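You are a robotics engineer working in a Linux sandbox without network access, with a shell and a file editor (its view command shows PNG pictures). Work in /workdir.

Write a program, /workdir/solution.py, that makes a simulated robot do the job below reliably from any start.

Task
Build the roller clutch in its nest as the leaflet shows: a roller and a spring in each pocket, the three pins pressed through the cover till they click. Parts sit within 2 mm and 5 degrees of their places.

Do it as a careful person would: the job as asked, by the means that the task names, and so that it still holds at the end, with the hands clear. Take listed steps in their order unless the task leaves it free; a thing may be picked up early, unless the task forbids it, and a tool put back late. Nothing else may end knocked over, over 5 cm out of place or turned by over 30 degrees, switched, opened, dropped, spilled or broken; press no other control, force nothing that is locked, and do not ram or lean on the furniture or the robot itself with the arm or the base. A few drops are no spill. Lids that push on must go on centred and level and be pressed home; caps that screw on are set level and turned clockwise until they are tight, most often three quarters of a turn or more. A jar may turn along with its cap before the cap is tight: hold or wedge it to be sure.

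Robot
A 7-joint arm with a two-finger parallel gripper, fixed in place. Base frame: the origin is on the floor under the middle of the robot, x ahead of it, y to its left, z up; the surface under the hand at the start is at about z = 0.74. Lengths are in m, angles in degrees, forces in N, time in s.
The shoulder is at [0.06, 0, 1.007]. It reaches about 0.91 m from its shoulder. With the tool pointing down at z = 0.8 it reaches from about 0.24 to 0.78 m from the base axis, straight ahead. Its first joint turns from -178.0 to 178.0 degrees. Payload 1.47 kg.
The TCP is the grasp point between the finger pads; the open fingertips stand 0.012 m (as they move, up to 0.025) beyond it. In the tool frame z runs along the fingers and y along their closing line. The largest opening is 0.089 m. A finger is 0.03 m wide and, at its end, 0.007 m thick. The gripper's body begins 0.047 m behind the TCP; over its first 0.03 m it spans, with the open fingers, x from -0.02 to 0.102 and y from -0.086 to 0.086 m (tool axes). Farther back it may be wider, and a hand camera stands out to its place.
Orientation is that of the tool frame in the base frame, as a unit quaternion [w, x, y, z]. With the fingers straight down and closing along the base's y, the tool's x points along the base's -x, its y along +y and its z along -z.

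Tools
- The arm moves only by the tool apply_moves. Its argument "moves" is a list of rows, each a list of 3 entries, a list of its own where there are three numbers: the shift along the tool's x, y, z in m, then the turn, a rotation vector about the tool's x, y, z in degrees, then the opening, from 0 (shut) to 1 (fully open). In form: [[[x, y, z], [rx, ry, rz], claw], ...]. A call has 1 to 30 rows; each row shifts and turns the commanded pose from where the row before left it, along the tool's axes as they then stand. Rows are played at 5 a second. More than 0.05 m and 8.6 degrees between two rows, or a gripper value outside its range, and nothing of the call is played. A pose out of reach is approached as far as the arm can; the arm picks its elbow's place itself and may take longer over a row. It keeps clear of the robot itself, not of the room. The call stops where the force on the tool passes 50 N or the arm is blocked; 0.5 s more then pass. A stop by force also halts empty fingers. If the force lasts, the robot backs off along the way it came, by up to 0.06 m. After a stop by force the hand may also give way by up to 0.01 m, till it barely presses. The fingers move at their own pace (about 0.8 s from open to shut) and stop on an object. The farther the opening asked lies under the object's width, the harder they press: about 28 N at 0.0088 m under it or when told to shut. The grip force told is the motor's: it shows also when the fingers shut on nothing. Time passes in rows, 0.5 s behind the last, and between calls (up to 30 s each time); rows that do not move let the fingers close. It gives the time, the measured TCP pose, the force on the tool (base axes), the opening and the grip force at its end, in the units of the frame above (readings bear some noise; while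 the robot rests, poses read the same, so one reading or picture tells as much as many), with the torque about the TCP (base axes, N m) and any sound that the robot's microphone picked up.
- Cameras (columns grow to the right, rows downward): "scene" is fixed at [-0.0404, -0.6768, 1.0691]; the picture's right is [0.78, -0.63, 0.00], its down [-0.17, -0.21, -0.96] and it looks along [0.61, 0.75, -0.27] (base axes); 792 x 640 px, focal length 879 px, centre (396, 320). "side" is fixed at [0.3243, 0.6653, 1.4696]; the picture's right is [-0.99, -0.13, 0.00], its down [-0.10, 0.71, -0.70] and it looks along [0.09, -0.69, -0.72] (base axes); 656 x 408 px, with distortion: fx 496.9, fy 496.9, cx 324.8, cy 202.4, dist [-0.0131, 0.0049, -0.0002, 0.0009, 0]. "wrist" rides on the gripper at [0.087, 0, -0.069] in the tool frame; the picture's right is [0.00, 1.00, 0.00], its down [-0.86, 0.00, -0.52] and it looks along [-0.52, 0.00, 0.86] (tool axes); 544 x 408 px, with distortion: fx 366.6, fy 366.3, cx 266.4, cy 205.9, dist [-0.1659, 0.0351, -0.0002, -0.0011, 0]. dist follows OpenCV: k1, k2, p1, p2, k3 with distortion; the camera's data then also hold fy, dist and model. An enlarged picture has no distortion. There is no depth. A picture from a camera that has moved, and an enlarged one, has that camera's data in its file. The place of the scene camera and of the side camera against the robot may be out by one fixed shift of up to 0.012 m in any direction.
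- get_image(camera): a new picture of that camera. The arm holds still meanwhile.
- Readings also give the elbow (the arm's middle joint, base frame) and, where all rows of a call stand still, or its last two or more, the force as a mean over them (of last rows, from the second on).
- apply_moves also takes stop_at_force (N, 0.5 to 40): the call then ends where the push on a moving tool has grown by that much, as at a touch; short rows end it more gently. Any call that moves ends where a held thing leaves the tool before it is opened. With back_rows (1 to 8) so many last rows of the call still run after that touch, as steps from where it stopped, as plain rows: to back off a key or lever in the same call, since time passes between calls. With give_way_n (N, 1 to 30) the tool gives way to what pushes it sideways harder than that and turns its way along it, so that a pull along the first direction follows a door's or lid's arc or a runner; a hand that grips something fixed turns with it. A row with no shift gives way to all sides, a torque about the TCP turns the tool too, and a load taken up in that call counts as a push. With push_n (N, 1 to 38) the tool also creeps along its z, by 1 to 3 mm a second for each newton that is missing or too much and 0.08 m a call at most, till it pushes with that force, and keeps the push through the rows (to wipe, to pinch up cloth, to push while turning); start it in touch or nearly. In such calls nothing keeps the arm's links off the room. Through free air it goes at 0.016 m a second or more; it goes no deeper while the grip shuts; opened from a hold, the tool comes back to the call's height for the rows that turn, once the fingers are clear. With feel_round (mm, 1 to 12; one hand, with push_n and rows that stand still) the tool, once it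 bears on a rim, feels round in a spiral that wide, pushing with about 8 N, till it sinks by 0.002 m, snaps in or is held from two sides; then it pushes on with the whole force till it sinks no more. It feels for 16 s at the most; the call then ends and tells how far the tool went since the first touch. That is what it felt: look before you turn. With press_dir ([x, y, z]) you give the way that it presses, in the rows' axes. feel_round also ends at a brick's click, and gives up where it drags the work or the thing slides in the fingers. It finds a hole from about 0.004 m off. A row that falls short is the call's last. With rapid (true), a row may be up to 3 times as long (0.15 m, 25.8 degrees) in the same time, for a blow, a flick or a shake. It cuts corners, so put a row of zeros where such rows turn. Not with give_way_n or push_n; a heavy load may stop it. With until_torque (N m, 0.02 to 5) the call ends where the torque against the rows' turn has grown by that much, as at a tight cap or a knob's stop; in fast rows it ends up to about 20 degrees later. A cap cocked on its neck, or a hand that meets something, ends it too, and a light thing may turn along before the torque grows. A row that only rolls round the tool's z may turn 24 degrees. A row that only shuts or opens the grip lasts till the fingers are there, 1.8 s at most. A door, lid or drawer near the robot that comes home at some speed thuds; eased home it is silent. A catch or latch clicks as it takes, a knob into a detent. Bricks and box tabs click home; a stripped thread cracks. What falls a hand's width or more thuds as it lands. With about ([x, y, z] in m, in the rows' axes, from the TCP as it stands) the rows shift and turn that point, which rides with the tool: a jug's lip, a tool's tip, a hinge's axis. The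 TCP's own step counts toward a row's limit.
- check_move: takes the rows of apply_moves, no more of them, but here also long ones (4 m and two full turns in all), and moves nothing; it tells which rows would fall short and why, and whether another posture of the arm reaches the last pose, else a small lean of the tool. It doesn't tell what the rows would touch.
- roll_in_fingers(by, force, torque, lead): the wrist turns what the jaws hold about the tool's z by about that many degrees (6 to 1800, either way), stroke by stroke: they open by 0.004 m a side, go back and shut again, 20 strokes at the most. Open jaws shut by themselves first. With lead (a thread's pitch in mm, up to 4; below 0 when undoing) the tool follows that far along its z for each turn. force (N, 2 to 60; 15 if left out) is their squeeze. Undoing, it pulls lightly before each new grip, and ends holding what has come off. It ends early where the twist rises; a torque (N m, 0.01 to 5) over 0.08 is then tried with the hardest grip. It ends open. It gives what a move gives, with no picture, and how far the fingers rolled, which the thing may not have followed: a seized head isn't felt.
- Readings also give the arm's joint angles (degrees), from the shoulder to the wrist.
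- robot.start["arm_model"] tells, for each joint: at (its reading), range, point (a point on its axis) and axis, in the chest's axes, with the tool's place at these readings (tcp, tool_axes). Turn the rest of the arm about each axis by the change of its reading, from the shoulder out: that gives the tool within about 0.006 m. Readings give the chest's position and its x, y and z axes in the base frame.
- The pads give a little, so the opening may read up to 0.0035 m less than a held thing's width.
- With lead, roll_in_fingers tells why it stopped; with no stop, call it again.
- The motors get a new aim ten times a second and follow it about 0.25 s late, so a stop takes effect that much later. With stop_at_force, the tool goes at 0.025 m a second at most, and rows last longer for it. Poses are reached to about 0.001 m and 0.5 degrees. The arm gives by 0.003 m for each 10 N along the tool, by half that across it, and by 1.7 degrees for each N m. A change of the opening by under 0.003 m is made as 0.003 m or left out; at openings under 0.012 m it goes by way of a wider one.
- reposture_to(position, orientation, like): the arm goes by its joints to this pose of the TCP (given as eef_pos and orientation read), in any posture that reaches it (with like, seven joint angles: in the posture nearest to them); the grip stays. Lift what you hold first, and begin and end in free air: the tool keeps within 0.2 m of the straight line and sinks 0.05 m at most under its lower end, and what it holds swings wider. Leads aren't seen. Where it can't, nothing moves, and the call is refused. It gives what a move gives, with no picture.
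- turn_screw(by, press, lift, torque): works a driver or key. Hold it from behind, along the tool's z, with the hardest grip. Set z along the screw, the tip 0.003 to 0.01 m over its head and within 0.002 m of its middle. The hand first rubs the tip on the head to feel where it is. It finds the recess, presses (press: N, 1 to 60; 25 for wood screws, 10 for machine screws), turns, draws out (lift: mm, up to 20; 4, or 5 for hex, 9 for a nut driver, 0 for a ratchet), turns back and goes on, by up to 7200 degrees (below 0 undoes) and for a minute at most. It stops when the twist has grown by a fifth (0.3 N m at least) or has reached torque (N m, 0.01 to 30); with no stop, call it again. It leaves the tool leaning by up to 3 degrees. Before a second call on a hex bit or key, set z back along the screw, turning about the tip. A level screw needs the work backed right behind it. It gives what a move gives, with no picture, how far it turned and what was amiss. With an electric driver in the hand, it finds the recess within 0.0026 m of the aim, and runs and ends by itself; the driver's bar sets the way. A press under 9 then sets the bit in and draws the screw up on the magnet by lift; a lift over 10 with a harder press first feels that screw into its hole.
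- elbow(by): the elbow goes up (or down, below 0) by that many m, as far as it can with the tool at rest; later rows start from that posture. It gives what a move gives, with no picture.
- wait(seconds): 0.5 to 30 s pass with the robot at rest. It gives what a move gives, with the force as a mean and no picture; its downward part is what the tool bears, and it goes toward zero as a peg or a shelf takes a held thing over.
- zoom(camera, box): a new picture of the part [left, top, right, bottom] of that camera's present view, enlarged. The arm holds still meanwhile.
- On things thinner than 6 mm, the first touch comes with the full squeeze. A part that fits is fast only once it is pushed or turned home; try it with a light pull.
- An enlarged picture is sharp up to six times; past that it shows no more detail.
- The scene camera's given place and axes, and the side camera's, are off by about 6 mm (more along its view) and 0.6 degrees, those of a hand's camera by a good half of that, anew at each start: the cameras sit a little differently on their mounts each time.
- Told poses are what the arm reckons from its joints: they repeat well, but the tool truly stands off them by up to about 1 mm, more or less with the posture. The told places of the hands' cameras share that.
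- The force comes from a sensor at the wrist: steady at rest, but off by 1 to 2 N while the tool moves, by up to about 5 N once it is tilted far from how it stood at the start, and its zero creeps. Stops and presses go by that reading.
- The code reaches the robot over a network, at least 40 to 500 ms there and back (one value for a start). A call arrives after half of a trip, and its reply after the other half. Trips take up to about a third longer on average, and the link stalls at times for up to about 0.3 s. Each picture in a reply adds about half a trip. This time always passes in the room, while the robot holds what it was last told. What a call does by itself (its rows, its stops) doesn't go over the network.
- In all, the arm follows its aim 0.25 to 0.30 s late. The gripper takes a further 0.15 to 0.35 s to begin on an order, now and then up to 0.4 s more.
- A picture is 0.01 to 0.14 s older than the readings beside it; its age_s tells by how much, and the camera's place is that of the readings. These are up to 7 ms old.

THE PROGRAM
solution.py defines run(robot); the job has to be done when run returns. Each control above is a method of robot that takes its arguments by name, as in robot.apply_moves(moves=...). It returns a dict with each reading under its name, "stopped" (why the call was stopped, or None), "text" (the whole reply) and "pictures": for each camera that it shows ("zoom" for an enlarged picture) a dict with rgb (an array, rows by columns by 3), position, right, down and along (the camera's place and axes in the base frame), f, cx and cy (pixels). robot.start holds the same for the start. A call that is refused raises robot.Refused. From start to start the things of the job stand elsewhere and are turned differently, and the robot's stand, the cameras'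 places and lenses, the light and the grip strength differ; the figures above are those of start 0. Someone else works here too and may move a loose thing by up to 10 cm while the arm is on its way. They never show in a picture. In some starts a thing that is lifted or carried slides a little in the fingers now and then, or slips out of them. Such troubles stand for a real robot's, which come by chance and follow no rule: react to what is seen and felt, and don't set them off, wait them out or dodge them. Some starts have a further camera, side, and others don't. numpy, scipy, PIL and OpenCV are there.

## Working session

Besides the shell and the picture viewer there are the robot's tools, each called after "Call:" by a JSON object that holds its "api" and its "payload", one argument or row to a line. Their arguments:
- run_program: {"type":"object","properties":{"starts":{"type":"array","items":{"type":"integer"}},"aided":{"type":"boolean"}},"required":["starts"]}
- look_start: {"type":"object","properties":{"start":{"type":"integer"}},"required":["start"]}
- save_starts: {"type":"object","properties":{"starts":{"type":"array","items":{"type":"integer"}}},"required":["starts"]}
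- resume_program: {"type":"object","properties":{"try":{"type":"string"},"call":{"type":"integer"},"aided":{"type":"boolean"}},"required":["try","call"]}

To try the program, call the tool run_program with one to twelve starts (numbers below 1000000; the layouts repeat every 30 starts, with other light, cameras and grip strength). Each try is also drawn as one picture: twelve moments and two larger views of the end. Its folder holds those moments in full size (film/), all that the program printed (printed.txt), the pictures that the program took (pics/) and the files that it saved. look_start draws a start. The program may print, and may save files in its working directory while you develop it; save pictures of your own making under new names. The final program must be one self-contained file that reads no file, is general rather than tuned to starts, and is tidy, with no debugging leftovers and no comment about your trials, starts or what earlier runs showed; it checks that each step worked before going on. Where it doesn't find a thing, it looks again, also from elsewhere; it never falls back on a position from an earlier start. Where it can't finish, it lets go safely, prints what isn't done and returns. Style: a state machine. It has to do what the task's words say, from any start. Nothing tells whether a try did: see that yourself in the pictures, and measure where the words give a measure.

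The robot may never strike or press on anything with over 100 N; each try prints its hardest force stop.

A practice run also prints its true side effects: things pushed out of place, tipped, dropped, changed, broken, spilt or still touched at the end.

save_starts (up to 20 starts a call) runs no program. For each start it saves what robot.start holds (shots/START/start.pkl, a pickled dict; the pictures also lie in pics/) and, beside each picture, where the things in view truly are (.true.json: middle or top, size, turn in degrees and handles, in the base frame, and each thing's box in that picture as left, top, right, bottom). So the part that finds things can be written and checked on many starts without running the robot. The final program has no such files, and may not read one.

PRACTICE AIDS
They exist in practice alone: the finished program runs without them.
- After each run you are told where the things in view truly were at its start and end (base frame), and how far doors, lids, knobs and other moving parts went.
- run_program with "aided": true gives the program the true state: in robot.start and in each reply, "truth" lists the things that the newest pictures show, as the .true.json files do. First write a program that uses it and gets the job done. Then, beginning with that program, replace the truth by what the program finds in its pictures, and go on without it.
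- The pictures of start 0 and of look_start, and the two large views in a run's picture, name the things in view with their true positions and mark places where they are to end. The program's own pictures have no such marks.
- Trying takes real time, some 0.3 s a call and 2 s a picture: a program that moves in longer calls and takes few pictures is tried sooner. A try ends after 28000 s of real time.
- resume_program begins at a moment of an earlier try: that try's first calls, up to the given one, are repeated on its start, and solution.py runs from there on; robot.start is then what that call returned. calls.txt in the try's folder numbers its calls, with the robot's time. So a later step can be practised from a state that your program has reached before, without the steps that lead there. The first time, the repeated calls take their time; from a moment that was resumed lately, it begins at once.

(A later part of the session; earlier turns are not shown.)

```bash
cd /workdir; python3 dev/sum.py 014 | cut -c1-900
```

```text
== 014_start11 cpu 113 done 14 clock 813.4
  [shift roller7 p10] [shift spring8 p30] 
  !cover14#349 carry the part slipped [MISSED cover [629 146 30 ] r96 y138 0 t27] [MISSED pin [605 141 12 ] r87 y18 0 t31] [MISSED cover [629 146 30 ] r96 y138 0 t27] [MISSED pin [605 141 12 ] r87 y18 0 t31] [MISSED cover [629 146 30 ] r96 y138 0 t27] [MISSED pin [605 141 12 ] r87 y18 0 t31] [MISSED cover [629 146 30 ] r96 y138 0 t27] [MISSED pin [605 141 12 ] r87 y18 0 t31] [MISSED cover [629 146 30 ] r96 y138 0 t27] [MISSED pin [605 141 12 ] r87 y18 0 t31]
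  t 0.3 -0.6 -0.1 0.5 0.1 0.4 | yaw 0.3(-0) 0.5(2) 0.2(-0) 0.5(2) -0.0(1) -0.8(-0) | snaps 0
== 014_start12 cpu 202 done 7 clock 964.9
  
  !ring0#66 pick the fingers closed to 0.0 mm, not on the ring [MISSED roller [607 556 9 ] r339 y-153 0 t0] [MISSED ring [303 5 4 ] r342 y-179 0 t0] [unseen ring0#113] [MISSED race [ 441 -221 17 ] r459 y-171 0 t0] [shift ring0 p0] [shift roller2 p20] 
  !roller2#254 pick the fingers met something on their way down to the roller [stray roller [596.8 206.4 41.6] y61 t86 s0.30] [MISSED spring [668 412 9 ] r217 y-96 0 t0] [shift roller2 p10] [unseen roller4#362] 
  !roller4#362 approach the bench has changed [stray roller [575.6 187.7 42.3] y179 t98 s0.30] [shift roller6 p20] 
  !roller6#455 pick the fingers met something on their way down to the roller [stray roller [545.1 198.5 41.9] y120 t76 s0.33] [unseen roller6#508] [unseen roller7#529] [unseen roller7#533] 
  !roller7#538 approach row 5: the force on the tool passed its limit at 50 N the readings are  [MISSED roller [607 556 9 ] r338 y-153 0 t0] [unseen roller7#591] 
  !roller7#591 approach the bench has changed [stray roller [545.3 198.6 42.7] y121 t78 s0.33] [MISSED spring [450 232 9 ] r120 y145 0 t0] 
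  !roller7#647 approach row 10: the force on the tool passed its limit at 50 N the readings are [stray roller [545.1 198.6 42.5] y121 t75 s0.36] 
  !roller7#704 approach row 3: the held thing left the tool [stray roller [545.1 198.5 42.3] y121 t76 s0.35] [MISSED roller [607 556 9 ] r339 y-153 0 t0] [unseen roller7#758] [unseen roller7#762] [unseen roller7#766] [unseen roller7#770] 
  !roller7#774 approach row 5: the force on the tool passed its limit at 50 N the readings are  [stray roller [544.4 206.2 41.7] y-144 t92 s0.31] [shift roller7 p50] 
  !roller7#833 pick the fingers met something on their way down to the roller
  t -0.4 0.3 -0.2 0.2 -0. | yaw | snaps 0
== 014_start2 cpu 34 done 18 clock 856.9
  [MISSED spring [691 296 9 ] r176 y-21 0 t0] [shift roller7 p20] [shift spring8 p0] [shift spring8 p0] [erect spring8 p63] [shift spring11 p0]
  t 0.3 0.1 -0.2 0.2 0.1 0.6 | yaw 0.3(1) -0.8(-0) 0.3(-0) 0.2(-0) -0.1(-0) 0.4(-0) 0.5(-39) | snaps 3
== 014_start3 cpu 52 done 18 clock 796.5
  [MISSED roller [691 209 9 ] r151 y-141 0 t0] [shift roller2 p10] [unseen roller7#210] [unseen roller7#214] [unseen roller7#218] [unwind] [unseen roller7#222] [unseen roller7#228] [unseen roller7#232] [unseen roller7#236] [unseen roller7#240] [unseen roller7#245] [unseen roller7#249] [unwind] [unseen roller7#253] [unseen roller7#259] 
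  !roller7#259 approach the roller cannot be grasped where it is [stray roller [576.2 89. 42.2] y0 t89 s0.35] [spring10 0.,0. slant] [shift spring12 p10]
  t -0.5 0.2 1.3 0.9 -0.3 -0.5 | yaw -0.8(-0) -1.0(-0) 2.5(3) 0.7(2) -1.3(-0) -1.2(-2) 0.5(-38) | snaps 3
== 014_start5 cpu 51 done 18 clock 764.9
  [unseen roller2#114] 
  !roller2#114 approach the bench has changed [stray roller [575.4 139.2 41.3] y-179 t98 s0.31] [shift spring8 p0] [shift spring11 p10]
  t -0.5 -0.3 0.6 -0.1 0.3 0.3 | yaw 0.4(-0) 0.1(-0) -0.2(-0) 0.1(-0) -2.5(-2) -0.8(-0) -0.2(-39) | snaps 3
== 014_start6 cpu 110 done 7 clock 878.6
  
  !roller6#187 pick row 6: the force on the tool passed its limit at 50 N the readings are from [stray roller [544.3 98.7 43.2] y120 t75 s0.31] [MISSED spring [643 36 9 ] r113 y-10 0 t0] [unseen roller7#258] 
  !roller7#258 approach the bench has changed [stray roller [544.3 99.5 45.1] y-46 t53 s0.30] [unseen roller7#315] 
  !roller7#315 approach the bench has changed [unwind] [stray roller [595.8 107.1 43.9] y60 t83 s0.32] [unseen roller7#374] 
  !roller7#374 approach the bench has changed [unseen roller7#432] 
  !roller7#432 approach the bench has changed [MISSED spring [643 36 9 ] r113 y-10 0 t0] [unseen roller7#494] [unseen roller7#498] 
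  !roller7#498 approach the bench has changed [unwind] [stray roller [537.5 129.5 42.1] y60 t86 s0.30] [unseen roller7#558] 
  !roller7#558 approach the bench has changed
  t -0.5 -0.1 0.3 -0.4 0.4 | yaw | snaps 0
== 014_start8 cpu 95 done 18 clock 1650.4
  [unwind] [shift roller3 p10] [spring8 -0.8,-0.] [shift spring11 p0] [shift spring11 p0] [shift spring11 p0] [shift spring11 p0] [shift spring11 p0] [shift spring11 p0] [shift spring11 p0] [shift spring11 p0] [shift spring11 p0] [shift spring11 p0] [shift spring11 p0] [shift spring11 p0] [shift spring11 p0] [shift spring11 p0] [shift spring11 p0] [shift spring11 p0] [shift spring11 p0] [shift spring11 p0] [shift spring11 p0] [shift spring11 p0] [shift spring11 p0] [shift spring11 p0] [shift spring11 p0] [shift spring11 p0] [shift spring11 p0] [shift spring11 p0] [shift spring11 p0] [shift spring11 p0] [shift spring11 p0] [shift spring11 p0] [shift spring11 p0] [shift spring11 p0] [shift spring11 p0] [shift spring11 p0] [shift spring11 p0] [shift spring11 p0] [shift spring11 p0] [shift spring11 p0] [shift spring11 p0] [shift spring11 p0] 
  !spring11#842 set_down the part slipped [stray spring [544.9 -50.1 41.2] y-150 t83 s0.37] [MISSED spring [430 84 9 ] r179 y80 0 t0] [shift spring11 p0] [erect spring11 p63] [unwind] [stray spring [545.2 -50.1 41. ] y-149 t81 s0.37] [MISSED spring [431 84 9 ] r178 y79 0 t0] [stray spring [544.8 -49.8 41. ] y30 t99 s0.37]
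  t 0.7 -0.2 -0.1 0.3 0.3 -0.4 | yaw -0.7(1) 2.1(4) -1.4(-3) -1.0(0) -0.6(-2) -1.1(0) 0.9(-38) | snaps 3
== 014_start9 cpu 194 done 11 clock 1105.8
  [unseen roller2#101] 
  !roller2#101 approach the bench has changed [stray roller [624.8 87.3 43. ] y180 t96 s0.32] [roller3 -0.,-1.6] 
  !roller3#192 insert the roller does not go into its place [stray roller [624.8 87.5 43. ] y-180 t94 s0.32] [MISSED roller [473 93 9 ] r147 y-176 0 t0] [MISSED pin [518 -60 12 ] r204 y-169 0 t0] 
  !roller4#331 approach the arm fell short [unwind] [stray roller [588. 128.1 45.8] y46 t56 s0.34] [MISSED roller [453 88 9 ] r167 y61 0 t0] [unseen roller4#387] [unseen roller4#391] [unseen roller7#448] [unseen roller7#452] [unseen roller7#456] [unseen roller7#461] [unseen roller7#465] [unseen roller7#469] [unseen roller7#473] [unseen roller7#477] [unseen roller7#481] [unwind] [unseen roller7#485] [unseen roller7#491] [unseen roller7#495] [shift roller7 p0] 
  !roller7#499 pick the fingers met something on their way down to the roller [unwind] [stray roller [594.4 95.9 41.6] y-58 t93 s0.35] [spring10 0.,0. slant] 
  !spring11#639 pick row 6: the force on the tool passed its limit at 50 N the readings are from [stray spring [594.6 97.7 42.6] y27 t102 s0.43] [unseen spring11#694] 
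  !spring11#694 approach the bench has changed [stray spring [594.6 97.7 42.6] y27 t101 s0.41] [unseen spring11#756] 
  !spring11#756 approach the bench has changed [stray spring [594.5 97.9 43.4] y29 t98 s0.43] 
  !spring11#814 approach the spring cannot be grasped where it is [stray spring [594.4 97.8 42.6] y30 t98 s0.41] [unseen spring11#872] [unseen spring11#872] 
  !spring11#872 approach the bench has changed [stray spring [594.6 98.1 43. ] y28 t97 s0.45] [unseen spring11#934] 
  !spring11#934 approach the bench has changed
  t -0.3 0.5 1.9 0.7 0.3 -0.3 | yaw -1.4(-1) -1.0(-3) -0.5(-2) | snaps 0
```

```bash
cd /workdir && ls && wc -l src/*.py dev/*.py && ls tries 2>/dev/null | tail -20
```

```text
__pycache__
build.sh
dev
mont.py
pics
runs
shots
solution.py
src
src_v1
src_v2
start0
summ.py
summ2.py
    95 src/a_head.py
   108 src/b_shapes.py
   162 src/c_vision.py
   192 src/d_arm.py
   143 src/e_find.py
   143 src/f_map.py
   190 src/g_plan.py
   515 src/h_job.py
    48 dev/base.py
  1548 dev/core.py
   132 dev/dbg.py
    30 dev/e1.py
    43 dev/e2.py
    44 dev/e3.py
    34 dev/e4.py
    33 dev/e5.py
     4 dev/ed.py
    38 dev/fit0.py
    32 dev/lib.py
    13 dev/lint.py
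    14 dev/m1.py
    15 dev/mont.py
   154 dev/p1.py
     9 dev/s1.py
     7 dev/show.py
    29 dev/sum.py
    19 dev/t1.py
    25 dev/t10.py
    38 dev/t11.py
    16 dev/t12.py
    53 dev/t2.py
    42 dev/t3.py
    19 dev/t4.py
    34 dev/t5.py
    16 dev/t6.py
    18 dev/t7.py
    42 dev/t8.py
    27 dev/t9.py
     9 dev/view.py
  4133 total
```

```bash
cd /workdir && cat src/a_head.py src/b_shapes.py src/c_vision.py
```

```text
"""Builds the roller clutch in its nest: ring, race, six rollers, six springs, cover, three pins.

Everything is found with the wrist camera, by laying edge models of the parts over its pictures.
Lengths are in mm and angles in degrees; z is counted from the bench top.
"""
from copy import copy
from dataclasses import dataclass
from functools import lru_cache
from itertools import product

import cv2
import numpy as np
from scipy import ndimage
from scipy.optimize import least_squares
from scipy.spatial.transform import Rotation

ROUGH_BENCH = np.array([0.0, 0.0, 740.0])
SHOULDER = np.array([60.0, 0.0, 267.0])
UP = np.array([0.0, 0.0, 1.0])


# ---------------------------------------------------------------- geometry

def vec(*values):
    return np.array(values, float)


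def turn(x=0.0, y=0.0, z=0.0):
    """Rotation matrix of a rotation vector."""
    return cv2.Rodrigues(np.radians(vec(x, y, z)))[0]


def wrap(angle, period=360.0):
    return (angle + period / 2) % period - period / 2


def heading(v):
    return np.degrees(np.arctan2(v[1], v[0]))


def toward(angle):
    return vec(np.cos(np.radians(angle)), np.sin(np.radians(angle)), 0)


def apart(a, b):
    """Distance in the plane of the bench."""
    return np.hypot(a[0] - b[0], a[1] - b[1])


class Pose:
    """A rigid placement; `a @ b` chains two of them and `a(points)` maps points."""

    def __init__(self, p=(0, 0, 0), axes=np.eye(3)):
        self.p, self.axes = np.array(p, float), axes

    def __call__(self, points):
        return np.asarray(points, float) @ self.axes.T + self.p

    def __matmul__(self, other):
        return Pose(self(other.p), self.axes @ other.axes)

    def inverse(self):
        return Pose(-self.p @ self.axes, self.axes.T)

    def shifted(self, by):
        return Pose(self.p + by, self.axes)

    @property
    def yaw(self):
        return heading(self.axes[:, 0])

    @property
    def tilt(self):
        return np.degrees(np.arccos(np.clip(self.axes[2, 2], -1, 1)))


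def tool_pose(p, yaw, pitch=0.0, roll=0.0):
    """Fingers down, camera side toward `yaw`; a positive pitch swings the fingertips that way."""
    return Pose(p, turn(z=yaw) @ turn(y=-pitch) @ turn(x=180 + roll))


def tool_angles(pose):
    """Yaw, pitch and roll as `tool_pose` takes them."""
    axes = pose.axes
    return pose.yaw, np.degrees(np.arcsin(axes[2, 0])), np.degrees(np.arctan2(-axes[2, 1], -axes[2, 2]))


def bearing(p):
    return heading(p - SHOULDER)


def around_shoulder(radius, angle, z):
    return vec(SHOULDER[0], SHOULDER[1], z) + radius * toward(angle)


# ---------------------------------------------------------------- models of the parts

def circle(radius, z, centre=(0, 0), count=None):
    """Points on a level circle, each followed by its tangent."""
    a = np.linspace(0, 2 * np.pi, count or int(16 + 2 * radius), endpoint=False)
    return np.c_[centre[0] + radius * np.cos(a), centre[1] + radius * np.sin(a), z + 0 * a, -np.sin(a), np.cos(a), 0 * a]


def line(a, b):
    """Points on a straight edge, each followed by its tangent."""
    a, b = vec(*a), vec(*b)
    length = np.linalg.norm(b - a)
    t = np.linspace(0, 1, int(length / 1.5) + 3)[1:-1, None]
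    return np.c_[a + t * (b - a), np.tile((b - a) / length, (len(t), 1))]


class Shape:
    """A solid swept round its z axis, with the edges that it shows in a picture."""
    RAY = vec(0.5, 1, 2, 3.5, 5.5, 8, 11, 15, 20, 26, 33, 42)

    def __init__(self, profile, edges, walls=()):
        self.edges, self.walls = np.vstack(edges), walls
        self.radius, self.height = np.max(profile, axis=0)
        self.middle = vec(0, 0, self.height / 2)
        self.hull = np.vstack([circle(r, z, count=24)[:, :3] for r, z in profile])
        solid = np.zeros((int(self.height * 10) + 5, int(self.radius * 10) + 5), np.uint8)
        cv2.fillPoly(solid, [np.int32(np.array(profile) * 10)], 1)
        solid[0] = 0
        self.solid = cv2.erode(solid, np.ones((5, 5), np.uint8)) > 0

    def radial(self, points):
        return np.hypot(points[..., 0], points[..., 1])

    def outline(self, eye):
        """The edges seen from `eye` (in the part's frame), flanks of round walls included."""
        edges = [self.edges]
        for radius, low, high in self.walls:
            if np.hypot(*eye[:2]) > 2 * radius:
                spread = np.degrees(np.arccos(radius / np.hypot(*eye[:2])))
                for side in (-spread, spread):
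                    foot = radius * toward(heading(eye) + side)
                    edges.append(line(foot + low * UP, foot + high * UP))
        edges = np.vstack(edges)
        sight = eye - edges[:, :3]
        sight /= np.linalg.norm(sight, axis=1, keepdims=True)
        probes = edges[:, None, :3] + sight[:, None] * self.RAY[:, None]
        rows = np.clip(probes[..., 2] * 10, 0, self.solid.shape[0] - 1).astype(int)
        columns = np.clip(self.radial(probes) * 10, 0, self.solid.shape[1] - 1).astype(int)
        end_on = np.abs((sight * edges[:, 3:]).sum(1)) > 0.97
        return edges[~self.solid[rows, columns].any(1) & ~end_on]


class SpringShape(Shape):
    """The folded strip fills a prism whose long faces are slightly slanted."""
    HALF_LENGTH, HALF_WIDTH, SLANT, HEIGHT = 5.2, 3.7, -0.117, 19.0

    def __init__(self, end_only=False):
        a, b, h = self.HALF_LENGTH, self.HALF_WIDTH, self.HEIGHT
        corners = [(x, y + self.SLANT * x) for x, y in ((a, b), (-a, b), (-a, -b), (a, -b))]
        edges = []
        for first, second in zip(corners, corners[1:] + corners[:1]):
            edges.append(line((*first, h), (*second, h)))
            if not end_only:
                edges += [line((*first, 0), (*second, 0)), line((*first, 0), (*first, h))]
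        super().__init__([(0, 0), (a, 0), (a, h), (0, h)], edges)
        self.hull = np.array(list(product((-5.25, 5.25), (-4.35, 4.35), (0, h))))

    def radial(self, points):
        across = np.abs(points[..., 1] - self.SLANT * points[..., 0]) * self.HALF_LENGTH / self.HALF_WIDTH
        return np.maximum(np.abs(points[..., 0]), across)


def turned(profile, rims, walls, more=()):
    return Shape(profile, [circle(*rim) for rim in rims] + list(more), walls)


HOUSING_TOP, POCKET_FLOOR, RING_SEAT, PLATE_TOP, COVER_PLATE = 44.0, 24.0, 16.0, 12.0, 6.0
PIN_CIRCLE, FIRST_HOLE, SPRING_PLACE, POCKET_END = 42.17, -22.05, 11.0, 15.85


def housing_shape():
    pocket = [(25, -7.29), (37.4, -7.29), (38.03, 6.55), (36.97, 16.65), (24.21, 16.65), (24.21, 9)]
    rim = np.vstack([line((*a, HOUSING_TOP), (*b, HOUSING_TOP)) for a, b in zip(pocket, pocket[1:])])
    pockets = [(rim.reshape(-1, 3) @ turn(z=60 * k).T).reshape(-1, 6) for k in range(6)]
    holes = [circle(3.9, HOUSING_TOP, PIN_CIRCLE * toward(FIRST_HOLE + 120 * k)) for k in range(3)]
    profile = [(25, PLATE_TOP), (50, PLATE_TOP), (50, HOUSING_TOP), (25, HOUSING_TOP)]
    return turned(profile, [(49.75, HOUSING_TOP)], [], pockets + holes)


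SHAPES = {
    "housing": housing_shape(),
    "ring": turned([(17, 0), (24, 0), (24, 7.4), (23.4, 8), (17.6, 8), (17, 7.4)],
                   [(23.4, 8), (17.6, 8), (24, 7.4), (17, 7.4), (24, 0.5)], []),
    "race": turned([(17, 0), (24, 0), (24, 19.4), (23.4, 20), (21, 20), (21, 32.5), (19.5, 34), (17.8, 34), (17, 33.2)],
                   [(19.5, 34), (17.8, 34), (21, 32.5), (17, 33.2), (23.4, 20), (24, 0.5)], [(24, 1, 19), (21, 21, 32)]),
    "cover": turned([(21.3, 0), (50.5, 0), (50.5, 5.4), (50, 6), (28.3, 6), (28.3, 16.3), (27.6, 17), (22, 17), (21.3, 16.3)],
                    [(50, 6), (27.6, 17), (22, 17)], [],
                    [circle(3.9, 6, PIN_CIRCLE * toward(120 * k)) for k in range(3)]),
    "roller": turned([(0, 0), (5.2, 0), (6, 0.8), (6, 18.2), (5.2, 19), (0, 19)],
                     [(5.2, 19), (6, 18.2), (6, 0.8), (5.2, 0)], [(6, 1, 18)]),
    "spring": SpringShape(),
    "spring end": SpringShape(end_only=True),
    "roller end": turned([(0, 18), (6, 18), (5.2, 19), (0, 19)], [], [], [circle(5.2, 19, count=60)]),
    "pin": turned([(0, 0), (2.4, 0), (3, 0.6), (3, 16), (6, 16), (6, 24), (5, 25), (0, 25)],
                  [(5, 25), (6, 24), (6, 16), (3, 0.6)], [(6, 16, 24), (3, 1, 16)]),
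}


# ---------------------------------------------------------------- pictures and model fitting

def camera_mount():
    along = vec(-0.517, 0, 0.856) / np.hypot(0.517, 0.856)
    return Pose((87.0, 0, -69.3), np.c_[(0, 1, 0), np.cross(along, (0, 1, 0)), along])


MOUNT = camera_mount()


class View:
    """An enlarged wrist picture with its camera's place and its edges."""

    def __init__(self, picture, mount_error, origin=ROUGH_BENCH):
        axes = Rotation.from_matrix(np.c_[picture["right"], picture["down"], picture["along"]]).as_matrix()
        self.told = Pose(1000 * vec(*picture["position"]) - origin, axes)
        self.camera = self.told @ mount_error
        self.f, self.centre = picture["f"], vec(picture["cx"], picture["cy"]) - 0.5
        self.rgb = np.asarray(picture["rgb"])
        self.size = vec(*self.rgb.shape[1::-1])
        self.hidden = np.zeros(self.rgb.shape[:2], np.uint8)
        self.image = cv2.GaussianBlur(np.log(self.rgb.astype(np.float32) + 40), (0, 0), 0.9)
        red, green, blue = cv2.split(np.log(cv2.GaussianBlur(self.rgb.astype(np.float32), (0, 0), 2) + 3))
        self.hue, self.light = np.dstack([green - (red + blue) / 2, blue - red]), green
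        gx, gy = (cv2.Sobel(self.image, -1, a, 1 - a, scale=1 / 8) for a in (1, 0))
        strongest = (gx ** 2 + gy ** 2).argmax(2)[..., None]
        gx, gy = (np.take_along_axis(g, strongest, 2)[..., 0] for g in (gx, gy))
        self.slope = np.hypot(gx, gy)
        self.faint = max(3.5 * float(np.median(self.slope)), 0.006)
        scaled = [np.clip(g * 100 / self.faint, -20000, 20000).astype(np.int16) for g in (gx, gy)]
        self.edge = cv2.Canny(*scaled, 100, 200, L2gradient=True) > 0
        self.normal = np.arctan2(gy, gx)
        self.fields = {}

    @property
    def tool(self):
        return self.told @ MOUNT.inverse()

    def project(self, points):
        q = (points - self.camera.p) @ self.camera.axes
        return q[..., :2] / np.maximum(q[..., 2:], 1) * self.f + self.centre

    def onto_level(self, pixels, z):
        rays = np.c_[(pixels - self.centre) / self.f, np.ones(len(pixels))] @ self.camera.axes.T
        return self.camera.p + rays * (z - self.camera.p[2]) / np.minimum(rays[:, 2:], -0.05)

    def scale(self, point):
        """Pixels for each mm at that point."""
        return self.f / max((point - self.camera.p) @ self.camera.axes[:, 2], 1)

    def shows(self, pixels, margin=3):
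        inside = ((pixels > margin) & (pixels < self.size - 1 - margin)).all(-1)
        return inside & (self.lookup(self.hidden, pixels) == 0)

    def lookup(self, image, pixels):
        at = np.clip(np.rint(pixels), 0, self.size - 1).astype(int)
        return image[at[..., 1], at[..., 0]]

    def copy(self):
        twin = copy(self)
        twin.hidden = self.hidden.copy()
        return twin

    def hide(self, points):
        """Leaves out what lies behind the convex body with these corners."""
        cv2.fillConvexPoly(self.hidden, cv2.convexHull(np.int32(self.project(points))), 1)

    def field(self, blur):
        """Edge directions (as doubled angles), spread over `blur` pixels."""
        blur = round(max(blur, 1))
        if blur not in self.fields:
            doubled = np.dstack([np.cos(2 * self.normal), np.sin(2 * self.normal)]) * self.edge[..., None]
            spread = cv2.GaussianBlur(doubled, (0, 0), blur) * 2.5 * blur
            self.fields[blur] = spread / np.maximum(np.linalg.norm(spread, axis=2, keepdims=True), 1)
        return self.fields[blur]

    def trace(self, shape, pose):
        """Where the model's edges fall in the picture: points in space, pixels and normals."""
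        edges = shape.outline(pose.inverse()(self.camera.p))
        points = pose(edges[:, :3])
        pixels = self.project(points)
        along = self.project(points + 0.01 * edges[:, 3:] @ pose.axes.T) - pixels
        normals = along[:, ::-1] * (1, -1) / np.linalg.norm(along, axis=1, keepdims=True)
        keep = self.shows(pixels)
        return points[keep], pixels[keep], normals[keep]

    def nearest_edges(self, pixels, normals, reach):
        """How far along each normal the picture's edge lies (pixels), and how clear it is (0 to 1)."""
        stride = max(0.5, reach / 12)
        steps = np.arange(-np.ceil(reach / stride) - 2, np.ceil(reach / stride) + 2.5) * stride
        across = pixels[:, None] + normals[:, None] * steps[:, None]
        profile = 0
        for side in (-1.5, 0, 1.5):
            at = (across + side * (normals[:, ::-1] * (1, -1))[:, None]).astype(np.float32)
            profile = profile + cv2.remap(self.image, at, None, cv2.INTER_LINEAR, borderMode=cv2.BORDER_REPLICATE)
        slope = np.abs(profile[:, 2:] - profile[:, :-2]).max(2) / (6 * stride * self.faint)
        before, here, after, steps = slope[:, :-2], slope[:, 1:-1], slope[:, 2:], steps[2:-2]
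        merit = ((here > before) & (here >= after)) * np.minimum(here, 4) * np.exp(-(steps / reach) ** 2)
        best = np.arange(len(pixels)), merit.argmax(1)
        bend = np.minimum(before[best] - 2 * here[best] + after[best], -1e-6)
        offset = steps[best[1]] + stride * np.clip((before[best] - after[best]) / (2 * bend), -0.5, 0.5)
        skew = np.cos(self.lookup(self.normal, pixels + normals * offset[:, None]) - np.arctan2(*normals.T[::-1]))
        return offset, (merit[best] > 0) * np.clip(here[best] - 0.6, 0, 1) * (np.abs(skew) > 0.85)


def slide(views, shape, pose, reach, stride=1.0):
    """Tries all level shifts within `reach`; gives the best pose and how well its edges agree."""
    steps = np.arange(-reach, reach + 0.01, stride)
    shifts = np.array([(x, y, 0) for x in steps for y in steps])
    total, count = np.zeros(len(shifts)), 20
    for view in views:
        points, pixels, normals = view.trace(shape, pose)
        middle = pose(shape.middle)
        moved = pixels + (view.project(middle + shifts) - view.project(middle))[:, None]
        doubled = np.c_[normals[:, 0] ** 2 - normals[:, 1] ** 2, 2 * normals[:, 0] * normals[:, 1]]
        total += np.einsum("snk,nk->s", view.lookup(view.field(0.8 * stride * view.scale(middle)), moved), doubled)
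        count += len(points)
    return pose.shifted(shifts[total.argmax()]), total.max() / count


LEVEL = vec(5, 5, 0, 0, 0, 20)
STANDING = vec(5, 5, 2, 0, 0, 20)
FREE = vec(5, 5, 3, 15, 15, 20)


def fit(views, shape, pose, play=LEVEL, reach=1.6, frame=np.eye(3)):
    """Draws a model onto the edges of the pictures; gives its pose and the share of its edges found.

    `play` tells how far it may shift along and turn about the axes of `frame`.
    """
    moved, score = np.zeros(6), 0.0
    for span in (reach, reach, 0.6 * reach, 0.6, 0.4, 0.3, 0.3):
        middle = pose(shape.middle)
        rows, gaps, weights, found = [], [], [], []
        for view in views:
            points, pixels, normals = view.trace(shape, pose)
            if len(points) == 0:
                continue
            scale = view.scale(middle)
            window = max(span * scale, 1.5)
            offset, clear = view.nearest_edges(pixels, normals, window)
            pull = np.stack([((view.project(points + 0.01 * axis) - pixels) * normals).sum(1) * 100 for axis in frame.T], 1)
            rows.append(np.c_[pull, np.radians(np.cross((points - middle) @ frame, pull))] * play / scale)
            gaps.append(offset / scale)
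            weights.append(clear / (1 + (2.5 * offset / window) ** 2))
            found.append(clear * np.exp(-(offset / max(0.25 * scale, 1.0)) ** 2))
        if not rows:
            return pose, 0.0
        rows, gaps, weights, found = map(np.concatenate, (rows, gaps, weights, found))
        step = np.linalg.solve(rows.T * weights @ rows + 0.5 * np.eye(6), rows.T * weights @ gaps - 0.5 * moved)
        moved += step
        spin = turn(*frame @ (step * play)[3:])
        pose = Pose(middle + spin @ (pose.p - middle) + frame @ (step * play)[:3], spin @ pose.axes)
        score = found.sum() / (len(found) + 10)
    return pose, score


def match(view, shape, pose, reach, play):
    """The pose within `reach` of that one which fits the picture best, and its score."""
    return fit([view], shape, slide([view], shape, pose, reach, 0.5)[0], play, 0.8)
```

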